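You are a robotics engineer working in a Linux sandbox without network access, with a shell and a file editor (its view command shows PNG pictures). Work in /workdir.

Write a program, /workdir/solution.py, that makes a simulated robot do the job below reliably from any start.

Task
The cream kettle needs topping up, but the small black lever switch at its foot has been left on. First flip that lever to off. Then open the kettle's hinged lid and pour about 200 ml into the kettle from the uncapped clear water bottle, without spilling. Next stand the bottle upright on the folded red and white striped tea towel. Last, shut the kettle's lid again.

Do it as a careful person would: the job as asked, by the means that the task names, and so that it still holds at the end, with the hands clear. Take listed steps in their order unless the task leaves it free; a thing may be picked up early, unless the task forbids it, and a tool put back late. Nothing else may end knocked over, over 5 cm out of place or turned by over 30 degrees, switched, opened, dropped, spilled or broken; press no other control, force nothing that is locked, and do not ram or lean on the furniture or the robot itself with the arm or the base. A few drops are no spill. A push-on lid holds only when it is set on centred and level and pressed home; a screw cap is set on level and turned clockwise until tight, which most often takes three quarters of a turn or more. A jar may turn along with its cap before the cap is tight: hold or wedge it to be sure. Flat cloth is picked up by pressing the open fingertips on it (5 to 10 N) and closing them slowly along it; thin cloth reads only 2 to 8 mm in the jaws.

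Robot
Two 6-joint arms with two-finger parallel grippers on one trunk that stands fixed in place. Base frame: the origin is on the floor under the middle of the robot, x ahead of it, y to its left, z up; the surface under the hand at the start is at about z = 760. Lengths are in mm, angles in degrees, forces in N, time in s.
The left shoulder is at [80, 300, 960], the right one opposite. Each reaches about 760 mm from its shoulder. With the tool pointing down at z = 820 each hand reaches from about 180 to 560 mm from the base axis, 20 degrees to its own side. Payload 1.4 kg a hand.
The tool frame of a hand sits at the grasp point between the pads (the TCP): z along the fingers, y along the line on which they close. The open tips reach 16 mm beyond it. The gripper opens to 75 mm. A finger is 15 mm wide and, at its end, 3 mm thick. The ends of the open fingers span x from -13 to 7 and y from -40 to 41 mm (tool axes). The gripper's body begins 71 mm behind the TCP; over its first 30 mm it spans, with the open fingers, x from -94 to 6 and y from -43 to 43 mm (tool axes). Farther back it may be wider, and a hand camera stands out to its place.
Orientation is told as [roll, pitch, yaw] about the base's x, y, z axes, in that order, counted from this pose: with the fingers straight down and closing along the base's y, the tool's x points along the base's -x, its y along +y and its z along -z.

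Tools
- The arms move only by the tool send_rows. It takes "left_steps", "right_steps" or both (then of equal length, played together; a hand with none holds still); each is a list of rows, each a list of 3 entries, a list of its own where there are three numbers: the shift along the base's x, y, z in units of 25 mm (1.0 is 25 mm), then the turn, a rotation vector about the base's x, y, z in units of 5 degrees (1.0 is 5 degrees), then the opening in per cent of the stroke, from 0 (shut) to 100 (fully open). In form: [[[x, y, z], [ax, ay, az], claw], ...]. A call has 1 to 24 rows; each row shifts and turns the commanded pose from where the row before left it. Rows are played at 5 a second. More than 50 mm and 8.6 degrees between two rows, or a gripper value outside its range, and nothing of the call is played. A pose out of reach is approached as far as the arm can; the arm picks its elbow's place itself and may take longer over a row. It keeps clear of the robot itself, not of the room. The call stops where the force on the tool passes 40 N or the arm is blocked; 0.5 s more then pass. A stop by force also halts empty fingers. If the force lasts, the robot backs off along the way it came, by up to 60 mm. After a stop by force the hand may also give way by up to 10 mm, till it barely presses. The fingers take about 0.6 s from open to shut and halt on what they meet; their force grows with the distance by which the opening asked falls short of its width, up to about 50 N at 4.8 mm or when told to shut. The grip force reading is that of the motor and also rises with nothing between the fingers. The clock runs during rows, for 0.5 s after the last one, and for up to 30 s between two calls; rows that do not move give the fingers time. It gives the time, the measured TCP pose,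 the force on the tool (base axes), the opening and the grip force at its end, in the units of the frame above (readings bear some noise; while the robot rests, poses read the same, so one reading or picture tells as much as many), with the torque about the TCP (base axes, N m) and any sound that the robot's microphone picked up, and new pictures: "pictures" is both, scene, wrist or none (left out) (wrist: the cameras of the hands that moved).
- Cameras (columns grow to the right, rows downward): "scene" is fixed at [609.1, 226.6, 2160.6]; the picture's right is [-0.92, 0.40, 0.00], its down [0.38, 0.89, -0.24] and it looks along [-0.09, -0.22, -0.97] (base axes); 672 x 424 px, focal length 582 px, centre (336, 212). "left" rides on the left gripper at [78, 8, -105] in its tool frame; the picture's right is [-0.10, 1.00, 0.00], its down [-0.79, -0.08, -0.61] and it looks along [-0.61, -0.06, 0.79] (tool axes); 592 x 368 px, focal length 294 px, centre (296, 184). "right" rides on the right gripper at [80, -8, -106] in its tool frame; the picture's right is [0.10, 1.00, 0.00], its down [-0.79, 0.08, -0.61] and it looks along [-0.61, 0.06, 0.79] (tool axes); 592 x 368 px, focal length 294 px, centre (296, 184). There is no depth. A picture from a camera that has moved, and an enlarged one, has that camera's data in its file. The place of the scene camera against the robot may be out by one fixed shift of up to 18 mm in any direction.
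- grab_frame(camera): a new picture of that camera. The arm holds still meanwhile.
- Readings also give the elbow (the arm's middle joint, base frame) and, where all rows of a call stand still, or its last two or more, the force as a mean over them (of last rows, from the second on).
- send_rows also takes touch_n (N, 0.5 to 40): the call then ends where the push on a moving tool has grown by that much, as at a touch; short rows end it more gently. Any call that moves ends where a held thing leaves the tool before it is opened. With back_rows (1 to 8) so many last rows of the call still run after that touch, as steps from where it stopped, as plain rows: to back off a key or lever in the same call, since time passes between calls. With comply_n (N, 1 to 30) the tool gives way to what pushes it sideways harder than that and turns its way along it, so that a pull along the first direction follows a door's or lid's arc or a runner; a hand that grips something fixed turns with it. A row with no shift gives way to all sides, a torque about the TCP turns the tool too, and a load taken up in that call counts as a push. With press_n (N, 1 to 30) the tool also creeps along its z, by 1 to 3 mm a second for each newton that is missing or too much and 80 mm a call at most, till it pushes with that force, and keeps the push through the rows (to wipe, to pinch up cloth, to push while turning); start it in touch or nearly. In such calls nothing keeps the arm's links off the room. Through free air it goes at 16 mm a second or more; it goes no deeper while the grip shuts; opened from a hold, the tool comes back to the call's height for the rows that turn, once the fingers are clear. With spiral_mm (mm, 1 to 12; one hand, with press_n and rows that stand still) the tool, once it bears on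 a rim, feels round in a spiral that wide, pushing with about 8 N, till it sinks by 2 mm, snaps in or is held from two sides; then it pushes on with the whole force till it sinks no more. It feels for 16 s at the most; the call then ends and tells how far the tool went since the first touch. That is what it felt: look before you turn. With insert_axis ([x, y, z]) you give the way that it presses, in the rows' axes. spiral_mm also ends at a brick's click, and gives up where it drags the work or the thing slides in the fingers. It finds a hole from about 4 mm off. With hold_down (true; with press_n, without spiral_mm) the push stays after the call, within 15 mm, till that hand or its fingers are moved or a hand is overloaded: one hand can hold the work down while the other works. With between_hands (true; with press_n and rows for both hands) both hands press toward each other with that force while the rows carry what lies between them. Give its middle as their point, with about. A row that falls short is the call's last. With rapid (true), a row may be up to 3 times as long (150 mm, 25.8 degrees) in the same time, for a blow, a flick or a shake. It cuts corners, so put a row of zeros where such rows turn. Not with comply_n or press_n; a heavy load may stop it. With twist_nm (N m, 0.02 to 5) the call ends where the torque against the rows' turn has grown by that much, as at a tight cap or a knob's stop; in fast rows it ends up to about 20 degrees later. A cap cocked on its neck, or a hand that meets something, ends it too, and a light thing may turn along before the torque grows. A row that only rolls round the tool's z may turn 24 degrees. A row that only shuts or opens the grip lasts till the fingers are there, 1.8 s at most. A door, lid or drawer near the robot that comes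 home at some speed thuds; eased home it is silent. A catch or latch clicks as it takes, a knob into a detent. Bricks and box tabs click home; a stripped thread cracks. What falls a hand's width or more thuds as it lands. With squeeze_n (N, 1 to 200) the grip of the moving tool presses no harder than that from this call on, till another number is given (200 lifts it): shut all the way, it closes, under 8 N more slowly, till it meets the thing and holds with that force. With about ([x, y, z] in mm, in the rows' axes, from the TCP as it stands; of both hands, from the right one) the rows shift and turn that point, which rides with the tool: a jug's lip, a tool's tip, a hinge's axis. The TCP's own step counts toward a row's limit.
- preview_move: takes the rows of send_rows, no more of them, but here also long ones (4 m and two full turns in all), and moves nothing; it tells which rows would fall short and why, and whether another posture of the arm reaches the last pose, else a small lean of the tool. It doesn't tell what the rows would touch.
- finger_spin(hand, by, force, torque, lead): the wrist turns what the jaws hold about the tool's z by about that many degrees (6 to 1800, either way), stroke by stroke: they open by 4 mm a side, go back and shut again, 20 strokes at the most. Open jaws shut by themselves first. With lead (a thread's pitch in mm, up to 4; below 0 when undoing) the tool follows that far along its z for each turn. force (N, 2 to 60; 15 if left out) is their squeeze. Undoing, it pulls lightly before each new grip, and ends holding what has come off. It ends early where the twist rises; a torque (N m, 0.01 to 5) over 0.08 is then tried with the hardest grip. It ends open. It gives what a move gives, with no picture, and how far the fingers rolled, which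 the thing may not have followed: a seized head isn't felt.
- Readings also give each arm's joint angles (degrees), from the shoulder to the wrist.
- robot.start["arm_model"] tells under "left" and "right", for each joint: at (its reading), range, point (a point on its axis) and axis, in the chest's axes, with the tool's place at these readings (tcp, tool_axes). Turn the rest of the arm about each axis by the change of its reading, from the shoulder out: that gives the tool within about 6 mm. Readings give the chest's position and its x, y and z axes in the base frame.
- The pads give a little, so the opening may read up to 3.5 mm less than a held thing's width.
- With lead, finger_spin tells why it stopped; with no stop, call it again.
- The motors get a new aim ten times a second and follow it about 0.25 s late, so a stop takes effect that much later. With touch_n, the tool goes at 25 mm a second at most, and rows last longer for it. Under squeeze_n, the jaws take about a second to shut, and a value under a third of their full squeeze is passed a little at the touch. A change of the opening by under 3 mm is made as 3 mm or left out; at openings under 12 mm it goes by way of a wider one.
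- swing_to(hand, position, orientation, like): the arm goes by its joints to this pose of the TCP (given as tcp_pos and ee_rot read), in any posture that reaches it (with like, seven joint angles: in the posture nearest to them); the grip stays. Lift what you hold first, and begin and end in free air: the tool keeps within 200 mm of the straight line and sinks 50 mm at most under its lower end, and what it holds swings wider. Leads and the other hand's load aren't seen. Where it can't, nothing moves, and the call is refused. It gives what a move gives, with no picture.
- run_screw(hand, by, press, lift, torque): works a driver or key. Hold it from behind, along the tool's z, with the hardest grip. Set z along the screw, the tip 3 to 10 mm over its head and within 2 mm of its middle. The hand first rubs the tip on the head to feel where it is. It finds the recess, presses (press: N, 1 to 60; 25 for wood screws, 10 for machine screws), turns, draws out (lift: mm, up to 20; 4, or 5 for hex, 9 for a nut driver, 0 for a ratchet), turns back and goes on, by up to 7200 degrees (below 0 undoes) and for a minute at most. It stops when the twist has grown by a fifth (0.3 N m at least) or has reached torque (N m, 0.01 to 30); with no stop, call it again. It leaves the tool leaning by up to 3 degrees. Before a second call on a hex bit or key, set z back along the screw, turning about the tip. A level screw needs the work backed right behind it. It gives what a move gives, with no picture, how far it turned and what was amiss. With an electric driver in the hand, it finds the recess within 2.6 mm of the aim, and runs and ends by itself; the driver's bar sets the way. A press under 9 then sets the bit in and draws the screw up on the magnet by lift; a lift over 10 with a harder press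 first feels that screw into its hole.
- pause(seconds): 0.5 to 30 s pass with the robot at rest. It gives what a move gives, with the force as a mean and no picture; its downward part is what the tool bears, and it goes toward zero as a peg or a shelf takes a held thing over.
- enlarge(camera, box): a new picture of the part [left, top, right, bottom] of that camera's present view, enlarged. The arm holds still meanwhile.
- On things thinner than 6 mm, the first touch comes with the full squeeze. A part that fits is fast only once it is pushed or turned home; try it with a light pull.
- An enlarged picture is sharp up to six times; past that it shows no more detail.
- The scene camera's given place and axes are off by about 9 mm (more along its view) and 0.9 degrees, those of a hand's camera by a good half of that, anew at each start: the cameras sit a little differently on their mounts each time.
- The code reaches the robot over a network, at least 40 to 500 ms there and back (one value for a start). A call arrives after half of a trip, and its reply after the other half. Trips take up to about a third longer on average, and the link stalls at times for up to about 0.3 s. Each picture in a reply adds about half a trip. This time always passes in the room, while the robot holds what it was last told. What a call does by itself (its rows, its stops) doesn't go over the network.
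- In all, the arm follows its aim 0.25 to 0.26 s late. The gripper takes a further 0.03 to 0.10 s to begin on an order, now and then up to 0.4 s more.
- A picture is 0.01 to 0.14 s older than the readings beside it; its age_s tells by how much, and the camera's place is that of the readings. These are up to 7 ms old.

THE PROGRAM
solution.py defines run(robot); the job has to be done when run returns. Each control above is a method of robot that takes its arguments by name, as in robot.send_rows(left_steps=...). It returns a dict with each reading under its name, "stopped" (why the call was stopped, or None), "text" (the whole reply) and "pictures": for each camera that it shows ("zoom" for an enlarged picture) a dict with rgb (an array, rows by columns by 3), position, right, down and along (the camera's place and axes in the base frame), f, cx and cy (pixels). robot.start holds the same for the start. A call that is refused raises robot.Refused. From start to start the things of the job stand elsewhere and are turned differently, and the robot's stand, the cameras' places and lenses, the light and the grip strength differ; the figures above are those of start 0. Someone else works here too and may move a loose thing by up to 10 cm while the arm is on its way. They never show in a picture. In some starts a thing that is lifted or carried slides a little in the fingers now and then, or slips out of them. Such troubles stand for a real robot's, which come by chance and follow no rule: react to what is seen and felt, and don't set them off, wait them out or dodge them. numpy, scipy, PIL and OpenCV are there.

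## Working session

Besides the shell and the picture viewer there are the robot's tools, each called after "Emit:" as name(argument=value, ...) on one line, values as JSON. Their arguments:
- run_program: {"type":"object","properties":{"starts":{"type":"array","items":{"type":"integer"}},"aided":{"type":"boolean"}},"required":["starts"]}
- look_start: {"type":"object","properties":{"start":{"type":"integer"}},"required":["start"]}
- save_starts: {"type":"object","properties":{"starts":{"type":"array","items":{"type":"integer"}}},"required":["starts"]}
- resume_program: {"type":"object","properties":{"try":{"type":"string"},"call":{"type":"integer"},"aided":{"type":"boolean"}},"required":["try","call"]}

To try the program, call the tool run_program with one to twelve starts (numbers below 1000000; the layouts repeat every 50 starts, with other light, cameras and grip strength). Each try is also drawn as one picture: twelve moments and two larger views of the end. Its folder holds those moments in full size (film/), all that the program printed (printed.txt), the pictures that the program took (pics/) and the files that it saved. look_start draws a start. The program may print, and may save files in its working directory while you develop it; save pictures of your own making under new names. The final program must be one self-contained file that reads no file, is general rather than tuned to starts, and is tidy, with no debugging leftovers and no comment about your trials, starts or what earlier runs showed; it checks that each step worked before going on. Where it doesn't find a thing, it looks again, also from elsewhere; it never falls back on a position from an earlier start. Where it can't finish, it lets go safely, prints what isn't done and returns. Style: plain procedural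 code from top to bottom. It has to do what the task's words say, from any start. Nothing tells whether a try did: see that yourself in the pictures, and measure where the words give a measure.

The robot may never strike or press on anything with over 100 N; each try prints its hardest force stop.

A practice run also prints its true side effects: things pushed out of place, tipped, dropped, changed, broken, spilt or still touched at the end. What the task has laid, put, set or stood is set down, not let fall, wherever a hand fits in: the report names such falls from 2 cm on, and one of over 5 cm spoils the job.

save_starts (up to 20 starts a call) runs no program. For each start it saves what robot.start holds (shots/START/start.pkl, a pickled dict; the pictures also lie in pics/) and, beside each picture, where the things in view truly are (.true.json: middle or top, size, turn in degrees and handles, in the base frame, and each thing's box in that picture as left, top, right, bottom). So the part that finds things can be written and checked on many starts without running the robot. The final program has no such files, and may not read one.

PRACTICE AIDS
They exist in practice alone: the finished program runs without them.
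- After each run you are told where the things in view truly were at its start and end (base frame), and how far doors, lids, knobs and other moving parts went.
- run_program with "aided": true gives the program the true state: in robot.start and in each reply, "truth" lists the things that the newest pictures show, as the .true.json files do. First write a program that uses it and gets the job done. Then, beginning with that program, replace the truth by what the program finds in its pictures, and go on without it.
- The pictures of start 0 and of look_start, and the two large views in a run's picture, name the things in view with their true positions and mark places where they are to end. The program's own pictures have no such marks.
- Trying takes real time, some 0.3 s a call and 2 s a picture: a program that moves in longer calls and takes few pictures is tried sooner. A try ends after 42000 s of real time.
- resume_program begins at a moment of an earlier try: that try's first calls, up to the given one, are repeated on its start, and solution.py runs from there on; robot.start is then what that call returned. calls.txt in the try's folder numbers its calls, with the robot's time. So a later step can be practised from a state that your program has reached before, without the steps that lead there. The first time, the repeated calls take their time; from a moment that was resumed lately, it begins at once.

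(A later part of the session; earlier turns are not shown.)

```bash
cd /workdir; cat > dev/lib.py <<'E'
import numpy as np, pickle, json
from scipy.spatial.transform import Rotation as Rot
np.set_printoptions(precision=1,suppress=True,linewidth=200)
SIDE={'left':1.0,'right':-1.0}
DOWN=np.diag([-1.,1.,-1.])
FWD=np.array([[0,0,1.],[0,1,0],[-1,0,0]])
LO=np.array([-148,-88,2,-88,-88,-118.]); HI=np.array([148,118,175,88,88,118.])
def rx(a): a=np.radians(a);c,s=np.cos(a),np.sin(a);return np.array([[1,0,0],[0,c,-s],[0,s,c]])
def ry(a): a=np.radians(a);c,s=np.cos(a),np.sin(a);return np.array([[c,0,s],[0,1,0],[-s,0,c]])
def rz(a): a=np.radians(a);c,s=np.cos(a),np.sin(a);return np.array([[c,-s,0],[s,c,0],[0,0,1]])
def rv(v): return Rot.from_rotvec(np.radians(v)).as_matrix()
def vr(R): return np.degrees(Rot.from_matrix(R).as_rotvec())
def aim(yaw,pitch,roll=0): return rz(yaw)@ry(pitch)@FWD@rz(roll)
def fk(h,q,pts=False):
    o=np.array([60,300*SIDE[h],960.]); A=rz(q[0])
    sh=o+A@[20,0,0]; el=sh+A@ry(q[1])@[0,0,264.]
    w1=el+A@ry(q[1]+q[2]-90)@[245,0,60.]
    B=A@ry(q[1]+q[2]+q[3]-90); w2=w1+B@[74.,0,0]
    R=B@rz(q[4])@FWD@rz(q[5]); p=w2+R@[44,0,166.3]
    return (p,R,[sh,el,w1,w2]) if pts else (p,R)
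def ik(h,p,R):
    w=p-R@[44,0,166.3]-[60,300*SIDE[h],960.]
    a1=np.degrees(np.arctan2(w[1],w[0])); L=rz(-a1)@R
    a5=np.degrees(np.arcsin(np.clip(L[1,2],-1,1))); ph=np.degrees(np.arctan2(-L[2,2],L[0,2]))
    M=(ry(ph)@rz(a5)@FWD).T@L; a6=np.degrees(np.arctan2(M[1,0],M[0,0]))
    r=np.hypot(w[0],w[1])-20-74*np.cos(np.radians(ph)); z=w[2]+74*np.sin(np.radians(ph))
    l2=np.hypot(245,60); c=(r*r+z*z-264**2-l2**2)/(2*264*l2)
    if abs(c)>1: return None
    b=np.arccos(c); a2=np.degrees(np.arctan2(r,z)-np.arctan2(l2*np.sin(b),264+l2*np.cos(b)))
    a3=np.degrees(b+np.arctan2(60,245))
    return np.array([a1,a2,a3,ph+90-a2-a3,a5,a6])
def margin(q): return -99 if q is None else min((q-LO).min(),(HI-q).min())
def canon(h,j):
    s=SIDE[h]; return np.array([-s*j[0],j[1],j[3],j[4],s*(j[5]-90),-s*j[6]])
def pose(r,h): return np.array(r[h+'_tcp_pos']),Rot.from_euler('xyz',r[h+'_ee_rot'],degrees=True).as_matrix()@DOWN
class Bot:
    def __init__(s,robot):
        s.r=robot; s.last=robot.start; s.cmd={h:pose(robot.start,h) for h in SIDE}; s.claw={h:100 for h in SIDE}; s.log=[]; s.truth={}
        s.note(robot.start,'start')
    def note(s,r,tag):
        for t in r.get('truth',[]): s.truth[t['name']]=t
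        if 'left_tcp_pos' in r: s.last=r
        s.log.append(dict(tag=tag,r=r,state={k:v for k,v in s.last.items() if k not in('pictures','truth')},cmd=dict(s.cmd)))
    def save(s): pickle.dump(s.log,open('log.pkl','wb'))
    def rows(s,h,poses,claw=None,tag='',**kw):
        if claw is not None: s.claw[h]=claw
        p0,R0=s.cmd[h]; rows=[]
        for p,R in poses:
            rows.append([((p-p0)/25).tolist(),(vr(R@R0.T)/5).tolist(),s.claw[h]]); p0,R0=p,R
        for i in range(0,len(rows),24):
            r=s.r.send_rows(**{h+'_steps':rows[i:i+24]},**kw)
            s.cmd[h]=poses[min(i+24,len(rows))-1]
            s.note(r,tag)
            odd=[l for l in r['text'].split('\n') if not l.startswith(('left_','right_','t:','chest')) and 'joints allow' not in l]
            if odd or r['stopped']: print('   !',tag,r['stopped'],odd)
            if r['stopped']: s.cmd[h]=pose(r,h); break
        p,R=pose(r,h)
        print(f"{r['t']:6.1f} {h[0]} {tag:12s} p",p,'err',p-poses[-1][0],vr(R@poses[-1][1].T),'F',r[h+'_ft_force'],'T',r[h+'_wrist_torque'],'gap',r[h+'_finger_gap'],r[h+'_finger_force'])
        return r
    def line(s,h,p,R=None,step=30,turn=6,**kw):
        p0,R0=s.cmd[h]; R=R0 if R is None else R; p=np.array(p,float); v=vr(R@R0.T)
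        n=int(max(1,np.ceil(np.linalg.norm(p-p0)/step),np.ceil(np.linalg.norm(v)/turn)))
        ps=[(p0+(p-p0)*t,rv(v*t)@R0) for t in np.arange(1,n+1)/n]
        m=min(margin(ik(h,*x)) for x in ps)
        if m<1: print('  margin',m)
        return s.rows(h,ps,**kw)
    def joint(s,h,p,R,step=35,turn=7,**kw):
        q0=ik(h,*s.cmd[h]); q1=ik(h,np.array(p,float),R); assert margin(q1)>0,(q1,)
        for n in range(1,200):
            ps=[fk(h,q0+(q1-q0)*t) for t in np.arange(0,n+1)/n]
            if all(np.linalg.norm(a[0]-b[0])<step and np.linalg.norm(vr(a[1]@b[1].T))<turn for a,b in zip(ps,ps[1:])): break
        return s.rows(h,ps[1:],**kw)
    def pic(s,c,box=None,tag=''):
        r=s.r.grab_frame(camera=c) if box is None else s.r.enlarge(camera=c,box=[int(x) for x in box])
        s.note(r,tag or 'pic '+c); return list(r['pictures'].values())[0]
def project(c,P):
    d=np.array(P,float)-c['position']; z=d@c['along']
    return np.stack([c['cx']+c['f']*(d@c['right'])/z,c['cy']+c['f']*(d@c['down'])/z],-1)
E
cat > dev/t.py <<'E'
import sys; sys.path.insert(0,'/workdir/dev')
from lib import *
d=pickle.load(open('shots/3/start.pkl','rb'))
for h in SIDE:
    print(ik(h,*pose(d,h)),canon(h,d[h+'_joint angles']))
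for p,R in [((480,-230,900),aim(20,45)),((420,-250,1000),aim(25,45)),((420,-250,1100),aim(25,45)),((540,-200,850),aim(25,55)),((700,-97,1060),aim(17,60)),((700,-97,1060),aim(17,45)),((700,-97,998),aim(17,70)),((700,-97,998),aim(17,80)),((600,-110,1080),aim(17,50))]:
    print(p,ik('right',np.array(p,float),R))
for p,R in [((400,230,900),aim(-12,35)),((430,225,900),aim(-12,25)),((480,215,890),aim(-12,20)),((534,203,890),aim(-12,10)),((400,230,1000),aim(-12,35))]:
    print(p,ik('left',np.array(p,float),R))
E
python3 dev/t.py
```

```text
[-0.2 26.6 93.1 60.   0.4  0.4] [-0.3 26.6 93.2 59.9  0.4  0.3]
[11.8 26.3 93.9 59.9  0.3 11.7] [11.7 26.4 93.8 59.9  0.3 11.7]
(480, -230, 900) [  6.8  10.2 121.5   4.1   9.3  -9.4]
(420, -250, 1000) [  2.7  -8.7 116.5  29.4  15.5 -16.1]
(420, -250, 1100) [  2.7  -6.   91.1  52.1  15.5 -16.1]
(540, -200, 850) [ 10.   33.   96.3  16.6   8.6 -12.4]
(700, -97, 1060) None
(700, -97, 1060) None
(700, -97, 998) None
(700, -97, 998) None
(600, -110, 1080) None
(400, 230, 900) [-11.5 -11.1 150.  -13.9  -0.4   0.3]
(430, 225, 900) [-11.2  -3.5 153.5 -35.   -0.8   0.4]
(480, 215, 890) [-11.2  11.2 147.1 -48.3  -0.8   0.3]
(534, 203, 890) [-11.4  26.  139.6 -65.6  -0.6   0.1]
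(400, 230, 1000) [-11.5 -21.  132.2  13.8  -0.4   0.3]
```

```bash
cd /workdir; cat > solution.py <<'E'
import sys; sys.path.insert(0,'/workdir/dev')
from lib import *
def around(c,P,rad):
    u,v=project(c,P); k=c['f']*rad/((np.array(P)-c['position'])@c['along'])
    return [max(0,u-k*1.6),max(0,v-k),min(c['rgb'].shape[1],u+k*1.6),min(c['rgb'].shape[0],v+k)]
def run(robot):
    b=Bot(robot)
    try:
        h='right'
        r=b.joint(h,(420,-250,1000),aim(25,55),pictures='wrist',tag='v1'); c=r['pictures'][h]
        b.pic(h,around(c,(700,-110,880),140))
        r=b.line(h,(470,-235,880),aim(25,55),pictures='wrist',tag='v2'); c=r['pictures'][h]
        b.pic(h,around(c,(604,-165,790),50))
        r=b.line(h,(480,-140,890),aim(10,45),pictures='wrist',tag='v3'); c=r['pictures'][h]
        b.pic(h,around(c,(604,-165,790),50))
        r=b.line(h,(480,-180,1030),aim(20,40),pictures='wrist',tag='v4'); c=r['pictures'][h]
        b.pic(h,around(c,(700,-110,985),70))
        r=b.line(h,(560,-150,1060),aim(20,38),pictures='wrist',tag='v5'); c=r['pictures'][h]
        b.pic(h,around(c,(700,-110,985),70))
        h='left'
        r=b.joint(h,(380,235,900),aim(-12,38),pictures='wrist',tag='b1'); c=r['pictures'][h]
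        b.pic(h,around(c,(534,203,866),120))
        b.pic(h,around(c,(534,203,920),60))
        r=b.line(h,(440,222,900),aim(-12,25),pictures='both',tag='b2'); c=r['pictures'][h]
        b.pic(h,around(c,(534,203,920),60))
    finally: b.save()
E
```

```text
(no output)
```

Emit:
run_program(starts=[0], aided=true)

```text
start 0: the program ran to its end; ended at 15 s after 15 calls; force stops 0; side effects: none; picture: runs/006_start0/film.png
truly, at the start (base frame, mm): kettle switch middle [604.0, -165.0, 789.0], turned to 14.0 degrees (shut 0.0, open 14.0); kettle lid middle [701.0, -113.0, 975.0], turned to -0.0 degrees (shut 0.0, open 82.0); water bottle middle [534.0, 203.0, 866.0], turned 98.0 degrees; kettle middle [700.0, -141.0, 874.0], turned -90.0 degrees; folded tea towel middle [405.0, -193.0, 768.0], turned -27.0 degrees; lid middle [450.0, -350.0, 766.0], turned -90.0 degrees; lid middle [400.0, -500.0, 913.0], turned -90.0 degrees; coffee jar middle [400.0, -500.0, 841.0], turned -90.0 degrees; dial middle [530.0, -450.0, 808.0], turned to 0.0 degrees (shut 0.0, open 355.0); kitchen timer middle [530.0, -450.0, 777.0], turned -90.0 degrees; teaspoon middle [590.0, -220.0, 767.0], turned -78.0 degrees; sponge middle [640.0, -510.0, 776.0]; kettle base middle [700.0, -110.0, 771.0], turned -90.0 degrees; mobile phone middle [625.0, 575.0, 765.0], turned 76.0 degrees; table ironing board middle [765.0, 250.0, 768.0], turned -90.0 degrees; creased handkerchief middle [768.0, 247.0, 777.0], its own corners [[626.0, 385.0, 778.0], [628.0, 126.0, 780.0], [893.0, 120.0, 777.0], [891.0, 379.0, 781.0]], 100% lying open
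truly, at the end (base frame, mm): kettle switch middle [604.0, -165.0, 789.0], turned to 14.0 degrees (shut 0.0, open 14.0); kettle lid middle [701.0, -113.0, 975.0], turned to -0.0 degrees (shut 0.0, open 82.0); water bottle middle [534.0, 203.0, 866.0], turned 98.0 degrees; kettle middle [700.0, -141.0, 874.0], turned -90.0 degrees; folded tea towel middle [405.0, -193.0, 768.0], turned -27.0 degrees; teaspoon middle [590.0, -220.0, 767.0], turned -78.0 degrees; kettle base middle [700.0, -110.0, 771.0], turned -90.0 degrees; creased handkerchief middle [768.0, 247.0, 777.0], its own corners [[626.0, 385.0, 778.0], [628.0, 126.0, 780.0], [893.0, 120.0, 777.0], [891.0, 379.0, 781.0]], 100% lying open; table ironing board middle [765.0, 250.0, 768.0], turned -90.0 degrees; spray bottle trigger middle [764.0, -474.0, 985.0], turned to -0.0 degrees (shut 0.0, open 20.0); dial middle [530.0, -450.0, 808.0], turned to 0.0 degrees (shut 0.0, open 355.0); lid middle [400.0, -500.0, 913.0], turned -90.0 degrees; kettle cord middle [863.0, -109.0, 791.0]; kitchen timer middle [530.0, -450.0, 777.0], turned -90.0 degrees; coffee jar middle [400.0, -500.0, 841.0], turned -90.0 degrees
truly, parts that move: kettle switch turns from 0 (shut) to 14 (open) degrees: 14 at the start, 14 to 14 on the way, 14 at the end; kettle lid turns from 0 (shut) to 82 (open) degrees: -0 at the start, -0 to -0 on the way, -0 at the end; dial turns from 0 (shut) to 355 (open) degrees: 0 at the start, 0 to 0 on the way, 0 at the end; spray bottle trigger turns from 0 (shut) to 20 (open) degrees: -0 at the start, -0 to -0 on the way, -0 at the end
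   2.0 r v1           p [ 421.1 -251.8  998.2] err [ 1.1 -1.8 -1.8] [-0.2  0.6 -0.7] F [1.5, -1.1, -0.1] T [0.0, 0.04, -0.05] gap 74.9 0.1
   4.0 r v2           p [ 474.5 -234.2  883.5] err [4.5 0.8 3.5] [ 0.1 -0.4  0. ] F [-0.4, -1.1, 1.7] T [-0.01, 0.06, 0.07] gap 74.9 0.0
   5.9 r v3           p [ 479.8 -138.4  893.3] err [-0.2  1.6  3.3] [0.3 0.  0.2] F [-1.6, -0.9, 0.3] T [0.02, 0.01, 0.08] gap 74.9 0.1
   7.9 r v4           p [ 478.8 -178.4 1021.7] err [-1.2  1.6 -8.3] [-0.2  0.6 -0.3] F [-1.5, 0.5, -4.0] T [0.01, -0.13, -0.08] gap 74.9 0.1
   9.8 r v5           p [ 558.8 -151.  1061.8] err [-1.2 -1.   1.8] [ 0.2 -0.5 -0.1] F [-9.2, -2.5, -5.5] T [-0.01, -0.1, 0.05] gap 74.9 0.1
  12.4 l b1           p [381.  238.1 899.4] err [ 1.   3.1 -0.6] [0.2 0.5 0.6] F [6.3, -0.3, 0.5] T [-0.01, 0.1, 0.03] gap 74.9 0.1
  14.4 l b2           p [441.8 222.9 902.7] err [1.8 0.9 2.7] [ 0.3 -0.1  0.1] F [1.1, -0.5, 1.6] T [0.1, 0.11, -0.02] gap 74.9 0.0
```

```bash
cd /workdir; cat > dev/sheet.py <<'E'
import sys,glob,os
from PIL import Image, ImageDraw
def sheet(files,out,cols=2,w=None):
    ims=[Image.open(f).convert('RGB') for f in files]
    W=w or max(i.width for i in ims); ims=[i if i.width==W else i.resize((W,round(i.height*W/i.width)),Image.LANCZOS) for i in ims]
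    H=max(i.height for i in ims)
    S=Image.new('RGB',(W*cols,H*((len(ims)+cols-1)//cols)))
    for k,(i,f) in enumerate(zip(ims,files)):
        ImageDraw.Draw(i).text((4,4),'/'.join(f.split('/')[-3::2]),fill=(255,255,0)); S.paste(i,(W*(k%cols),H*(k//cols)))
    S.save(out)
if __name__=='__main__':
    sheet(sys.argv[3:],'/workdir/dev/s.png',int(sys.argv[1]),int(sys.argv[2]))
E
ls runs/006_start0/pics/*.png; python3 dev/sheet.py 2 592 $(ls runs/006_start0/pics/*.png | sed -n 4,13p)
```

```text
runs/006_start0/pics/000_left.png
runs/006_start0/pics/000_right.png
runs/006_start0/pics/000_scene.png
runs/006_start0/pics/001_right.png
runs/006_start0/pics/002_zoom.png
runs/006_start0/pics/003_right.png
runs/006_start0/pics/004_zoom.png
runs/006_start0/pics/005_right.png
runs/006_start0/pics/007_zoom.png
runs/006_start0/pics/008_right.png
runs/006_start0/pics/009_zoom.png
runs/006_start0/pics/010_right.png
runs/006_start0/pics/011_zoom.png
runs/006_start0/pics/012_left.png
runs/006_start0/pics/014_zoom.png
runs/006_start0/pics/015_zoom.png
runs/006_start0/pics/016_left.png
runs/006_start0/pics/016_scene.png
runs/006_start0/pics/017_zoom.png
```

View /workdir/dev/s.png

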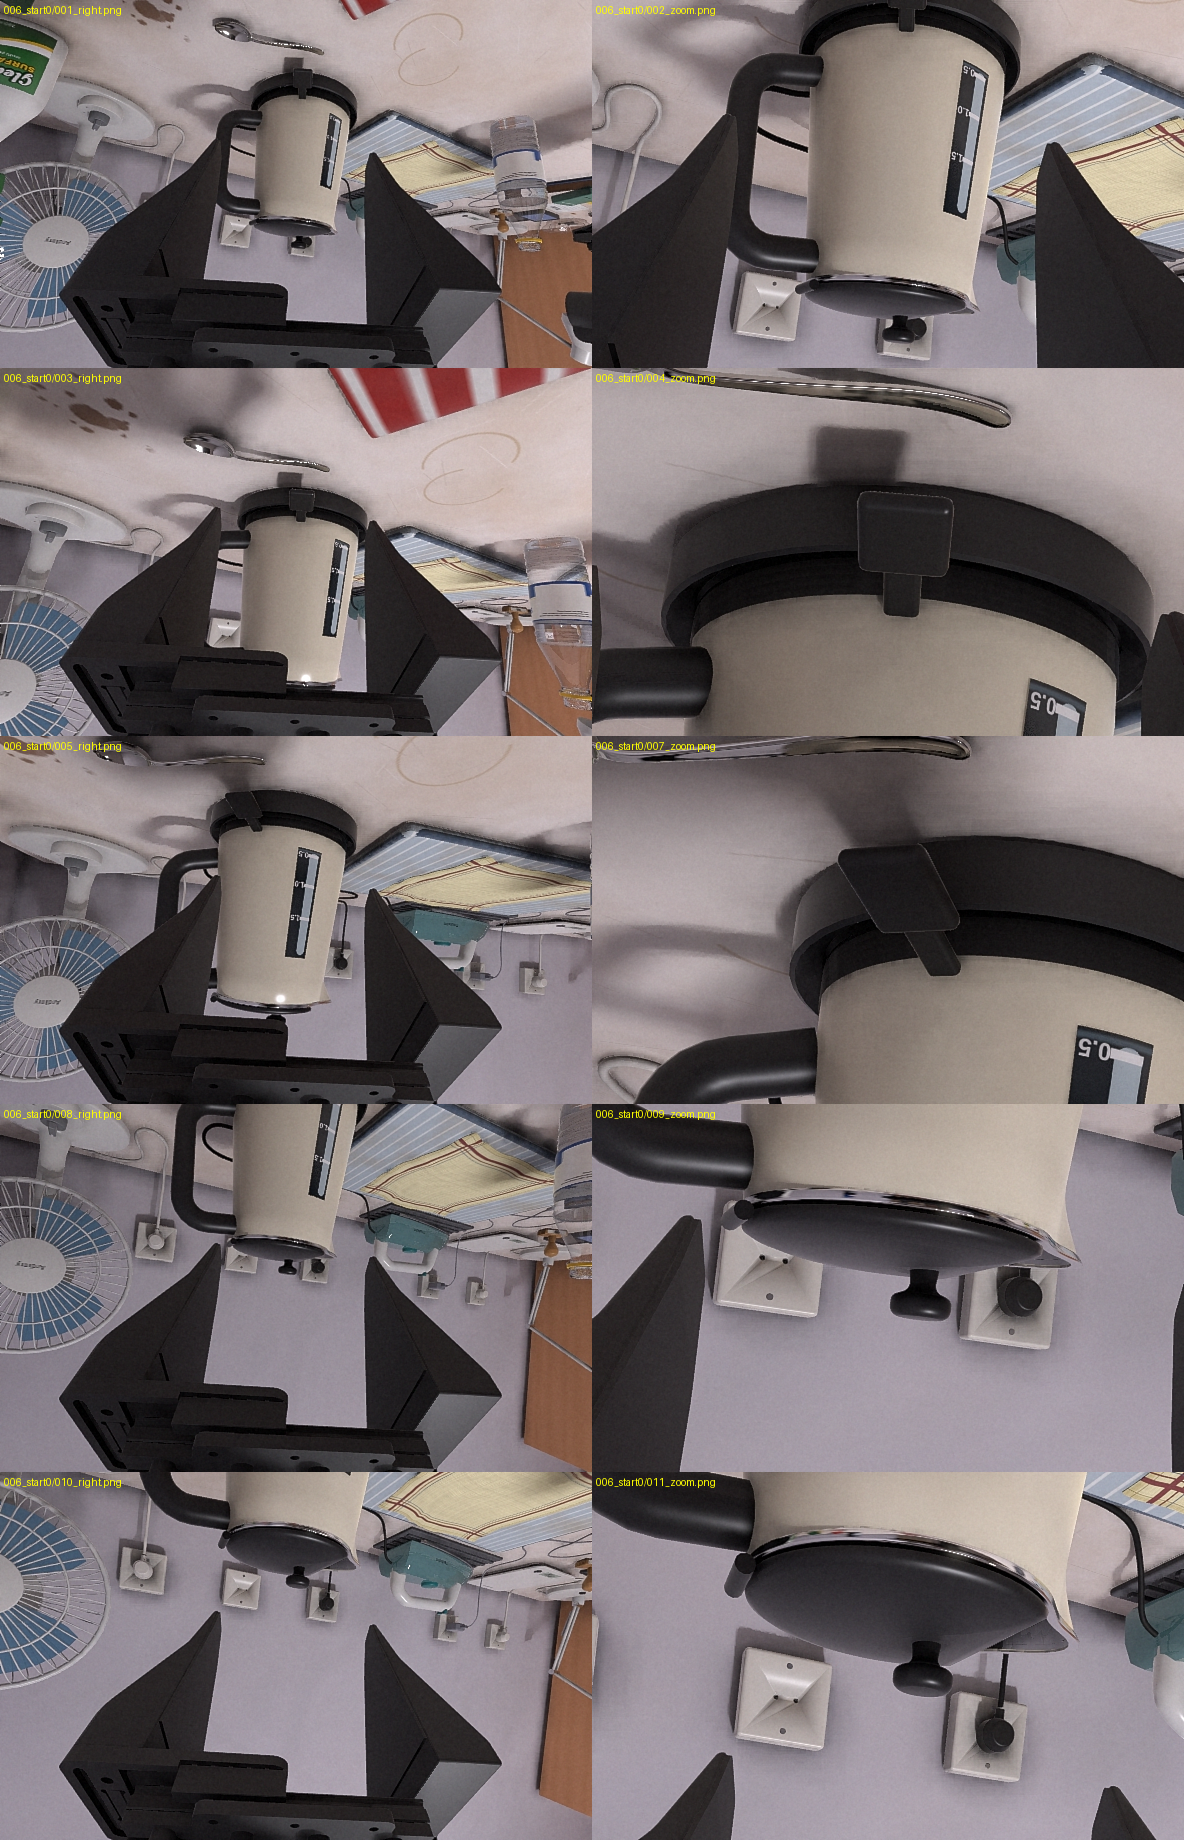

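```bash
cd /workdir; P=runs/006_start0/pics; python3 dev/sheet.py 2 672 $P/012_left.png $P/014_zoom.png $P/015_zoom.png $P/016_left.png $P/017_zoom.png $P/016_scene.png
```

```text
(no output)
```

View /workdir/dev/s.png

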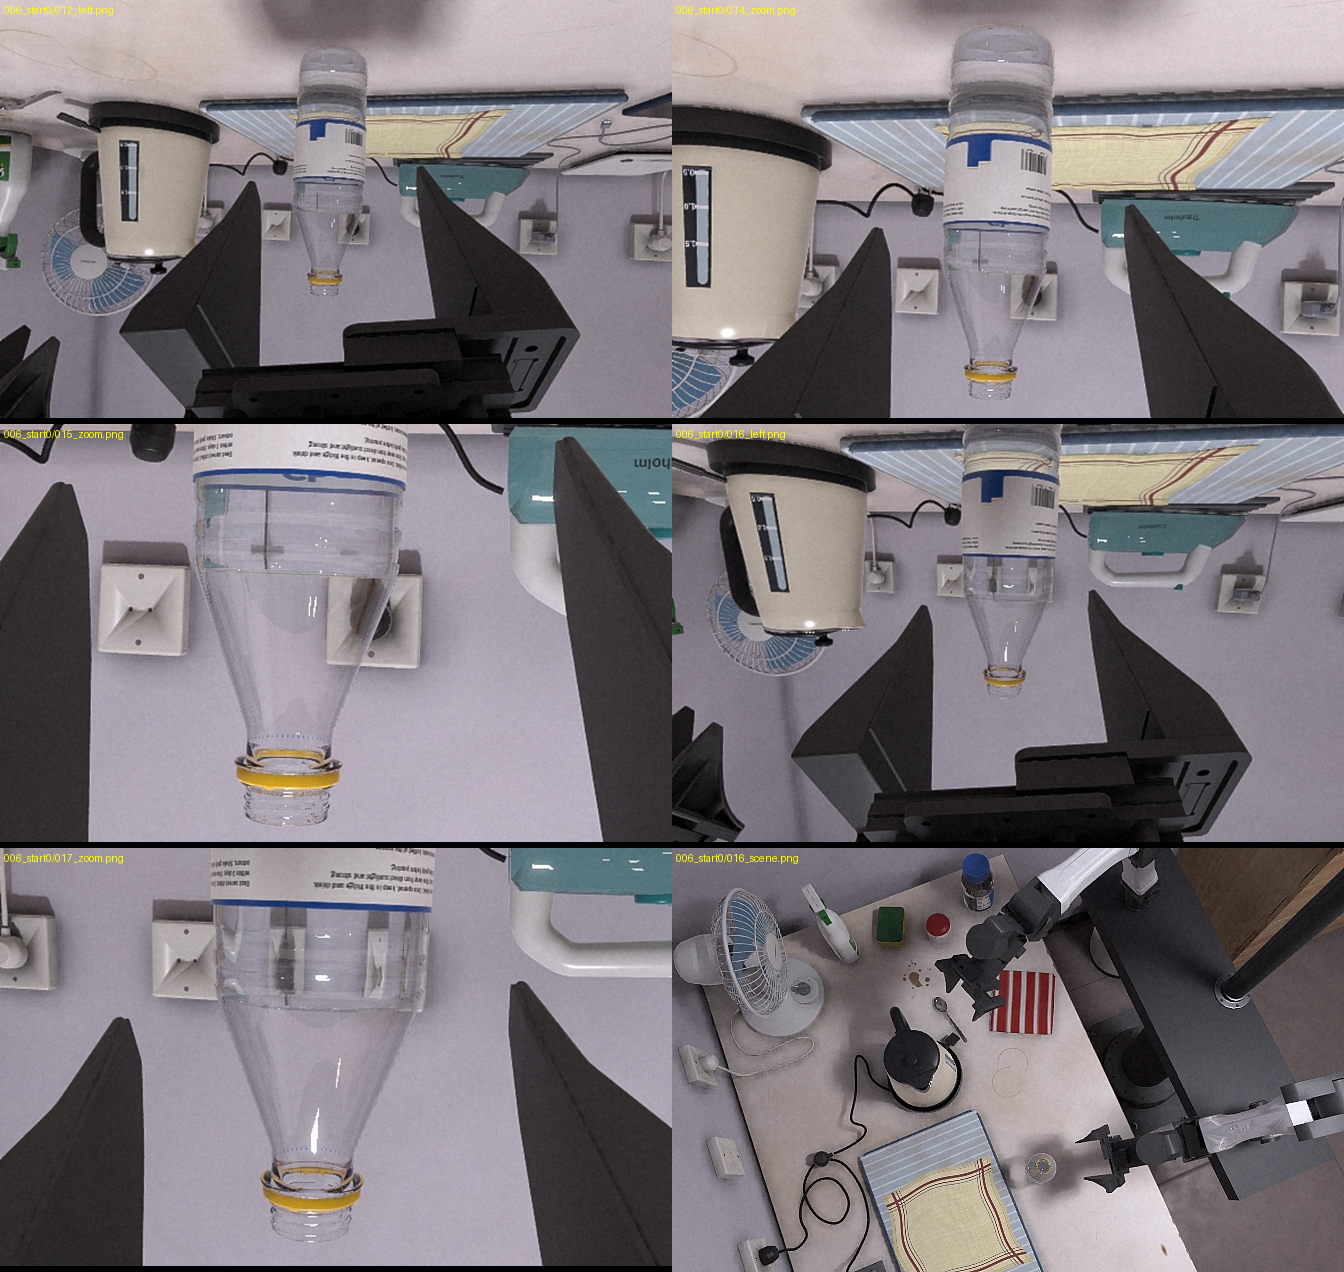

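```bash
cd /workdir; cat > dev/t.py <<'E'
import sys; sys.path.insert(0,'/workdir/dev')
from lib import *
import cv2
L=pickle.load(open('runs/006_start0/log.pkl','rb'))
out=[]
def circ(c,r,z): a=np.linspace(0,2*np.pi,80); return np.c_[c[0]+r*np.cos(a),c[1]+r*np.sin(a),a*0+z]
for e in L:
    for n,c in e['r'].get('pictures',{}).items():
        if n in('left','right') and e['tag']!='start':
            im=c['rgb'].copy()
            for P in [circ((700,-110),89.5,760),circ((700,-110),62,972),circ((700,-97),11,998),circ((534,203),32,760),circ((534,203),13,973),circ((599,-168),3,791)]:
                if ((P-c['position'])@c['along']>10).all(): cv2.polylines(im,[np.round(project(c,P)*16).astype(np.int32)],False,(0,255,0),1,cv2.LINE_AA,4)
            p,R=pose(e['state'],n)
            for P in [p,p+R@[0,37.5,16],p+R@[0,-37.5,16]]: cv2.circle(im,tuple(np.round(project(c,P)).astype(int)),2,(255,0,0),-1)
            for t in e['r']['truth']:
                if 'box' in t and t['name'] in('kettle switch','kettle lid','water bottle','kettle base'): print(e['tag'],t['name'],t['box'])
            out.append(im)
print([ (t['name'],t.get('box')) for t in L[2]['r']['truth']])
cv2.imwrite('dev/s.png',np.vstack([np.hstack([out[0],out[2]]),np.hstack([out[4],out[5]])])[...,::-1])
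E
python3 dev/t.py
```

```text
[('kettle switch', None), ('kettle lid', None), ('water bottle', None), ('kettle', None), ('folded tea towel', None), ('lid', None), ('teaspoon', None), ('dial', None), ('coffee jar', None), ('kitchen timer', None), ('mobile phone', None), ('table ironing board', None), ('creased handkerchief', None), ('kettle base', None), ('sponge', None), ('spray bottle trigger', None)]
```

View /workdir/dev/s.png

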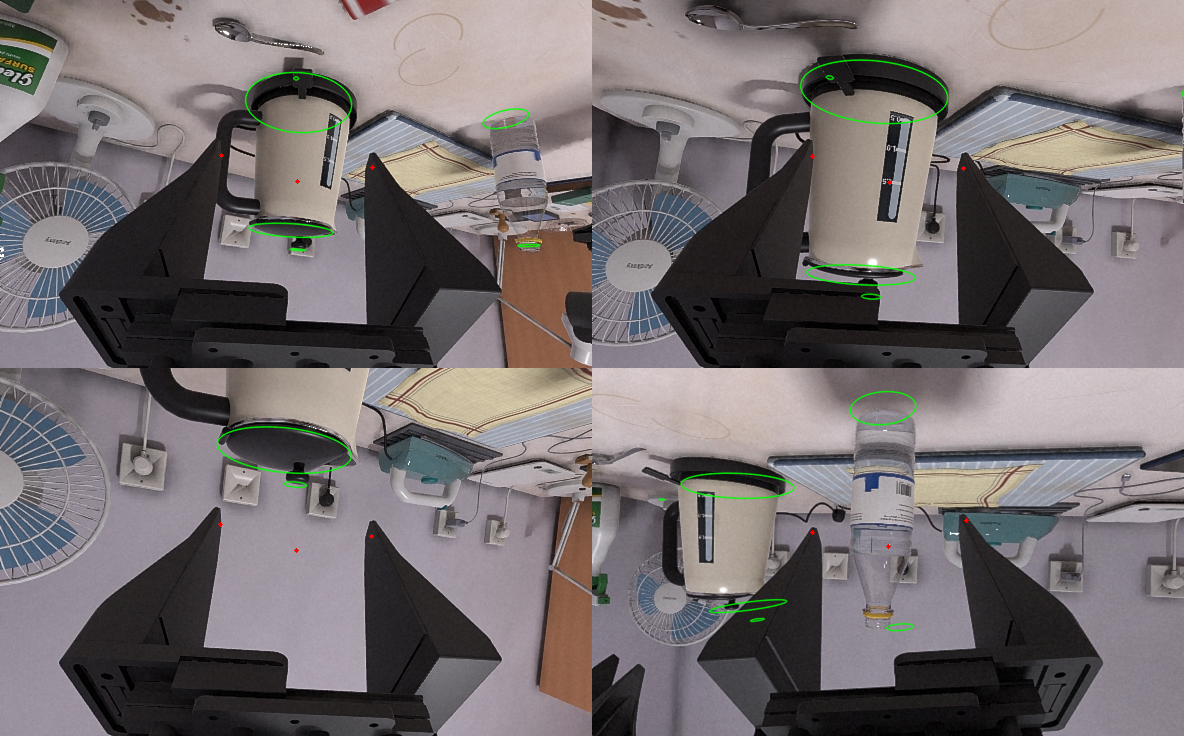

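```bash
cd /workdir; cat >> dev/lib.py <<'E'
def around(c,P,rad):
    u,v=project(c,P); k=c['f']*rad/((np.array(P,float)-c['position'])@c['along']); H,W=c['rgb'].shape[:2]
    k=min(k,H/2); kw=k*W/H
    u=np.clip(u,kw,W-kw); v=np.clip(v,k,H-k)
    return [u-kw,v-k,u+kw,v+k]
def true_kettle(T):
    k=T['kettle']; a=np.radians(k['yaw']); ax=np.array([np.cos(a),np.sin(a),0])
    K=np.array(k['centre'])-31.4*ax; K[2]=760
    return K,k['yaw']
E
cat > solution.py <<'E'
import sys; sys.path.insert(0,'/workdir/dev')
from lib import *
def run(robot):
    b=Bot(robot)
    try:
        K,yaw=true_kettle(b.truth); B=np.array(b.truth['water bottle']['centre'])
        sc=robot.start['pictures']['scene']
        for h in SIDE:
            p,R=b.cmd[h]; b.line(h,p+[0,0,110],tag='up')
        b.joint('left',(330,420,1100),aim(20,50))
        b.joint('right',(330,-420,1100),aim(-20,50))
        b.pic('scene',around(sc,K+[0,0,120],160),tag='zk')
        b.pic('scene',around(sc,B,130),tag='zb')
        b.joint('left',(430,150,1150),aim(-90,20,0),tag='pose')
        r=b.joint('right',(330,-120,1130),aim(45,35),pictures='both',tag='see')
        p,R=pose(r,'left')
        b.pic('right',around(r['pictures']['right'],p-R@[30,0,60],150),tag='zg')
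        b.pic('scene',around(sc,p-R@[30,0,90],170),tag='zg')
    finally: b.save()
E
cat > dev/t.py <<'E'
import sys; sys.path.insert(0,'/workdir/dev')
from lib import *
for h,p,R in [('left',(330,420,1100),aim(20,50)),('left',(430,150,1150),aim(-90,20)),('left',(430,150,1150),aim(-60,20)),('left',(430,100,1150),aim(-70,10)),('right',(330,-120,1130),aim(45,35)),('right',(250,-120,1130),aim(45,35))]: print(ik(h,np.array(p,float),R))
E
python3 dev/t.py
```

```text
[ 25.3 -16.9  97.3  59.7  -3.4   4. ]
[ -1.4  29.7  42.3 104.3 -70.   86. ]
[ -5.3  -5.6  94.4  33.4 -50.1  25.8]
[ -9.6  -4.3 102.6  11.3 -58.9  17. ]
[ 27.9 -21.1 101.8  45.5  13.9 -10. ]
[ 42.3 -34.2 108.1  51.1   2.2  -1.5]
```

```bash
cd /workdir; sed -i "s/b.joint('left',(430,150,1150),aim(-90,20,0),tag='pose')/b.joint('left',(450,120,1150),aim(-65,10,0),tag='pose')/; s/(330,-120,1130),aim(45,35)/(290,-110,1130),aim(50,35)/" solution.py
```

```text
(no output)
```

Emit:
run_program(starts=[10,28,20], aided=true)

```text
start 10: the program ran to its end; ended at 16 s after 10 calls; force stops 0; side effects: none; picture: runs/007_start10/film.png
truly, at the start (base frame, mm): kettle switch middle [554.0, -165.0, 789.0], turned to 14.0 degrees (shut 0.0, open 14.0); kettle lid middle [651.0, -113.0, 975.0], turned to -0.0 degrees (shut 0.0, open 82.0); water bottle middle [349.0, 73.0, 866.0], turned -153.0 degrees; kettle middle [650.0, -141.0, 874.0], turned -90.0 degrees; folded tea towel middle [380.0, -121.0, 768.0], turned -3.0 degrees; lid middle [400.0, -350.0, 766.0], turned -90.0 degrees; dial middle [480.0, -450.0, 808.0], turned to 0.0 degrees (shut 0.0, open 355.0); teaspoon middle [540.0, -220.0, 767.0], turned -78.0 degrees; kitchen timer middle [480.0, -450.0, 777.0], turned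 -90.0 degrees; lid middle [350.0, -500.0, 913.0], turned -90.0 degrees; coffee jar middle [350.0, -500.0, 841.0], turned -90.0 degrees; sponge middle [590.0, -510.0, 776.0]; kettle base middle [650.0, -110.0, 771.0], turned -90.0 degrees; table ironing board middle [715.0, 250.0, 768.0], turned -90.0 degrees; creased handkerchief middle [718.0, 247.0, 777.0], its own corners [[576.0, 385.0, 778.0], [578.0, 126.0, 780.0], [843.0, 120.0, 777.0], [841.0, 379.0, 781.0]], 100% lying open; mobile phone middle [575.0, 575.0, 765.0], turned 76.0 degrees
truly, at the end (base frame, mm): kettle switch middle [554.0, -165.0, 789.0], turned to 14.0 degrees (shut 0.0, open 14.0); kettle lid middle [651.0, -113.0, 975.0], turned to -0.0 degrees (shut 0.0, open 82.0); water bottle middle [349.0, 73.0, 866.0], turned -153.0 degrees; kettle middle [650.0, -141.0, 874.0], turned -90.0 degrees; folded tea towel middle [380.0, -121.0, 768.0], turned -3.0 degrees; lid middle [400.0, -350.0, 766.0], turned -90.0 degrees; lid middle [350.0, -500.0, 913.0], turned -90.0 degrees
truly, parts that move: kettle switch turns from 0 (shut) to 14 (open) degrees: 14 at the start, 14 to 14 on the way, 14 at the end; kettle lid turns from 0 (shut) to 82 (open) degrees: -0 at the start, -0 to -0 on the way, -0 at the end; dial turns from 0 (shut) to 355 (open) degrees: 0 at the start, 0 to 0 on the way, 0 at the end; spray bottle trigger turns from 0 (shut) to 20 (open) degrees: -0 at the start, -0 to -0 on the way, -0 at the end
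   1.5 l up           p [396.  299.  989.5] err [-0.4 -0.8 -5.5] [ 0.   0.7 -0. ] F [5.0, -0.1, -0.4] T [0.0, -0.03, -0.02] gap 75.0 0.1
   3.1 r up           p [ 398.6 -301.3  989.6] err [ 0.7  0.5 -4.8] [0.  0.5 0. ] F [1.3, -0.5, -0.1] T [-0.04, -0.06, 0.08] gap 75.0 0.1
   5.3 l              p [ 330.1  419.5 1100.8] err [ 0.1 -0.5  0.8] [0.1 0.5 0.4] F [2.7, 0.2, 3.5] T [0.03, 0.06, 0.04] gap 75.0 0.0
   7.6 r              p [ 329.9 -418.6 1099.8] err [-0.1  1.4 -0.2] [ 0.3  0.5 -0.1] F [0.1, 2.0, 0.4] T [0.01, 0.02, -0.13] gap 75.0 0.1
  12.1 l pose         p [ 448.7  123.2 1154.1] err [-1.3  3.2  4.1] [0.  0.  0.6] F [0.0, 1.1, 1.3] T [0.02, 0.15, 0.04] gap 75.0 0.1
  15.1 r see          p [ 291.  -112.3 1129.8] err [ 1.  -2.3 -0.2] [-0.2  0.3 -0.6] F [2.2, 0.2, 3.6] T [-0.09, 0.12, -0.01] gap 75.0 0.1

start 28: the program ran to its end; ended at 13 s after 10 calls; force stops 0; side effects: none; picture: runs/007_start28/film.png
truly, at the start (base frame, mm): kettle switch middle [554.0, -165.0, 789.0], turned to 14.0 degrees (shut 0.0, open 14.0); kettle lid middle [651.0, -113.0, 975.0], turned to -0.0 degrees (shut 0.0, open 82.0); water bottle middle [421.0, 159.0, 866.0], turned -156.0 degrees; kettle middle [650.0, -141.0, 874.0], turned -90.0 degrees; folded tea towel middle [360.0, -92.0, 768.0], turned 28.0 degrees; lid middle [400.0, -350.0, 766.0], turned -90.0 degrees; dial middle [480.0, -450.0, 808.0], turned to 0.0 degrees (shut 0.0, open 355.0); teaspoon middle [540.0, -220.0, 767.0], turned -78.0 degrees; kitchen timer middle [480.0, -450.0, 777.0], turned -90.0 degrees; coffee jar middle [350.0, -500.0, 841.0], turned -90.0 degrees; sponge middle [590.0, -510.0, 776.0]; kettle base middle [650.0, -110.0, 771.0], turned -90.0 degrees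; table ironing board middle [715.0, 250.0, 768.0], turned -90.0 degrees; creased handkerchief middle [718.0, 247.0, 777.0], its own corners [[576.0, 385.0, 778.0], [578.0, 126.0, 780.0], [843.0, 120.0, 777.0], [841.0, 379.0, 781.0]], 100% lying open; mobile phone middle [575.0, 575.0, 765.0], turned 76.0 degrees; spray bottle trigger middle [714.0, -474.0, 985.0], turned to -0.0 degrees (shut 0.0, open 20.0)
truly, at the end (base frame, mm): kettle switch middle [554.0, -165.0, 789.0], turned to 14.0 degrees (shut 0.0, open 14.0); kettle lid middle [651.0, -113.0, 975.0], turned to -0.0 degrees (shut 0.0, open 82.0); water bottle middle [421.0, 159.0, 866.0], turned -156.0 degrees; kettle middle [650.0, -141.0, 874.0], turned -90.0 degrees; folded tea towel middle [360.0, -92.0, 768.0], turned 28.0 degrees; lid middle [350.0, -500.0, 913.0], turned -90.0 degrees
truly, parts that move: kettle switch turns from 0 (shut) to 14 (open) degrees: 14 at the start, 14 to 14 on the way, 14 at the end; kettle lid turns from 0 (shut) to 82 (open) degrees: -0 at the start, -0 to -0 on the way, -0 at the end; dial turns from 0 (shut) to 355 (open) degrees: 0 at the start, 0 to 0 on the way, 0 at the end; spray bottle trigger turns from 0 (shut) to 20 (open) degrees: -0 at the start, -0 to -0 on the way, -0 at the end
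   1.4 l up           p [395.8 297.9 990.6] err [-1.  -0.7 -4.6] [ 0.   0.7 -0.1] F [-2.8, -0.8, -2.5] T [0.03, -0.1, -0.05] gap 75.0 0.1
   2.7 r up           p [ 395.2 -300.1  989.8] err [-1.3  0.2 -4.4] [-0.   0.7 -0. ] F [-3.4, 0.1, -3.6] T [0.06, -0.06, 0.01] gap 75.0 0.0
   4.8 l              p [ 330.2  419.2 1100.6] err [ 0.2 -0.8  0.6] [0.  0.3 0. ] F [2.6, 2.7, 3.7] T [-0.05, 0.11, -0.04] gap 75.0 0.0
   6.8 r              p [ 330.7 -420.2 1100.1] err [ 0.7 -0.2  0.1] [-0.1  0.3 -0.6] F [3.7, -0.3, 3.5] T [0.01, 0.03, -0.09] gap 75.0 0.1
  10.3 l pose         p [ 449.5  121.  1153.1] err [-0.5  1.   3.1] [-0.2 -0.1  0.7] F [-1.3, 0.5, 0.6] T [0.0, 0.07, 0.08] gap 75.0 0.1
  13.1 r see          p [ 289.8 -111.  1129.7] err [-0.2 -1.  -0.3] [-0.   0.4 -0.4] F [2.6, 1.3, 3.8] T [-0.09, 0.1, -0.04] gap 75.0 0.1

start 20: the program ran to its end; ended at 13 s after 10 calls; force stops 0; side effects: none; picture: runs/007_start20/film.png
truly, at the start (base frame, mm): kettle switch middle [604.0, -165.0, 789.0], turned to 14.0 degrees (shut 0.0, open 14.0); kettle lid middle [701.0, -113.0, 975.0], turned to -0.0 degrees (shut 0.0, open 82.0); water bottle middle [541.0, 182.0, 866.0], turned -89.0 degrees; kettle middle [700.0, -141.0, 874.0], turned -90.0 degrees; folded tea towel middle [381.0, -154.0, 768.0], turned -152.0 degrees; lid middle [450.0, -350.0, 766.0], turned -90.0 degrees; lid middle [400.0, -500.0, 913.0], turned -90.0 degrees; coffee jar middle [400.0, -500.0, 841.0], turned -90.0 degrees; dial middle [530.0, -450.0, 808.0], turned to 0.0 degrees (shut 0.0, open 355.0); kitchen timer middle [530.0, -450.0, 777.0], turned -90.0 degrees; teaspoon middle [590.0, -220.0, 767.0], turned -78.0 degrees; sponge middle [640.0, -510.0, 776.0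]; kettle base middle [700.0, -110.0, 771.0], turned -90.0 degrees; mobile phone middle [625.0, 575.0, 765.0], turned 76.0 degrees; table ironing board middle [765.0, 250.0, 768.0], turned -90.0 degrees; creased handkerchief middle [768.0, 247.0, 777.0], its own corners [[626.0, 385.0, 778.0], [628.0, 126.0, 780.0], [893.0, 120.0, 777.0], [891.0, 379.0, 781.0]], 100% lying open
truly, at the end (base frame, mm): kettle switch middle [604.0, -165.0, 789.0], turned to 14.0 degrees (shut 0.0, open 14.0); kettle lid middle [701.0, -113.0, 975.0], turned to -0.0 degrees (shut 0.0, open 82.0); water bottle middle [541.0, 182.0, 866.0], turned -89.0 degrees; kettle middle [700.0, -141.0, 874.0], turned -90.0 degrees; folded tea towel middle [381.0, -154.0, 768.0], turned -152.0 degrees; lid middle [400.0, -500.0, 913.0], turned -90.0 degrees
truly, parts that move: kettle switch turns from 0 (shut) to 14 (open) degrees: 14 at the start, 14 to 14 on the way, 14 at the end; kettle lid turns from 0 (shut) to 82 (open) degrees: -0 at the start, -0 to -0 on the way, -0 at the end; dial turns from 0 (shut) to 355 (open) degrees: 0 at the start, 0 to 0 on the way, 0 at the end; spray bottle trigger turns from 0 (shut) to 20 (open) degrees: -0 at the start, -0 to -0 on the way, -0 at the end
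   ! up None ['head pan, tilt: [4.8, 55.4]']
   1.4 l up           p [396.  300.9 993.4] err [ 1.2  0.2 -3.5] [-0.   0.1  0.1] F [-3.8, 0.4, -2.7] T [-0.02, -0.06, 0.0] gap 74.9 0.0
   ! up None ['head pan, tilt: [4.8, 55.4]']
   2.8 r up           p [ 395.9 -301.8  990.1] err [-1.5 -0.9 -4.8] [ 0.   0.3 -0.1] F [-4.8, 0.3, -3.8] T [-0.02, -0.03, -0.03] gap 74.9 0.2
   !  None ['head pan, tilt: [4.8, 55.4]']
   4.7 l              p [ 330.6  418.7 1101.8] err [ 0.6 -1.3  1.8] [0.1 0.3 0.1] F [1.6, -0.8, 1.8] T [-0.02, 0.05, 0.08] gap 74.9 0.2
   !  None ['head pan, tilt: [4.8, 55.4]']
   6.8 r              p [ 329.  -419.3 1099. ] err [-1.   0.7 -1. ] [-0.1  0.4 -0.3] F [4.1, 0.0, 4.1] T [0.03, 0.07, -0.09] gap 74.9 0.0
   ! pose None ['head pan, tilt: [4.8, 55.4]']
  10.4 l pose         p [ 450.2  123.2 1154. ] err [0.2 3.2 4. ] [0.  0.2 0.7] F [-3.2, 0.9, 0.1] T [0.02, 0.1, 0.0] gap 74.9 0.1
   ! see None ['head pan, tilt: [4.8, 55.4]']
  13.2 r see          p [ 290.7 -111.5 1128.4] err [ 0.7 -1.5 -1.6] [-0.2  0.2 -0.4] F [2.9, -0.3, 4.4] T [-0.05, 0.1, 0.04] gap 74.9 0.1
```

```bash
cd /workdir; ls runs/007_start10/pics/*.png | tr '\n' ' '; python3 dev/sheet.py 2 672 $(ls runs/007_start10/pics/*zoom.png) $(ls runs/007_start28/pics/*zoom.png | sed -n '1,2p;4p') $(ls runs/007_start20/pics/*zoom.png | head -1)
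```

```text
runs/007_start10/pics/000_left.png runs/007_start10/pics/000_right.png runs/007_start10/pics/000_scene.png runs/007_start10/pics/006_zoom.png runs/007_start10/pics/007_zoom.png runs/007_start10/pics/010_right.png runs/007_start10/pics/010_scene.png runs/007_start10/pics/011_zoom.png runs/007_start10/pics/012_zoom.png 
```

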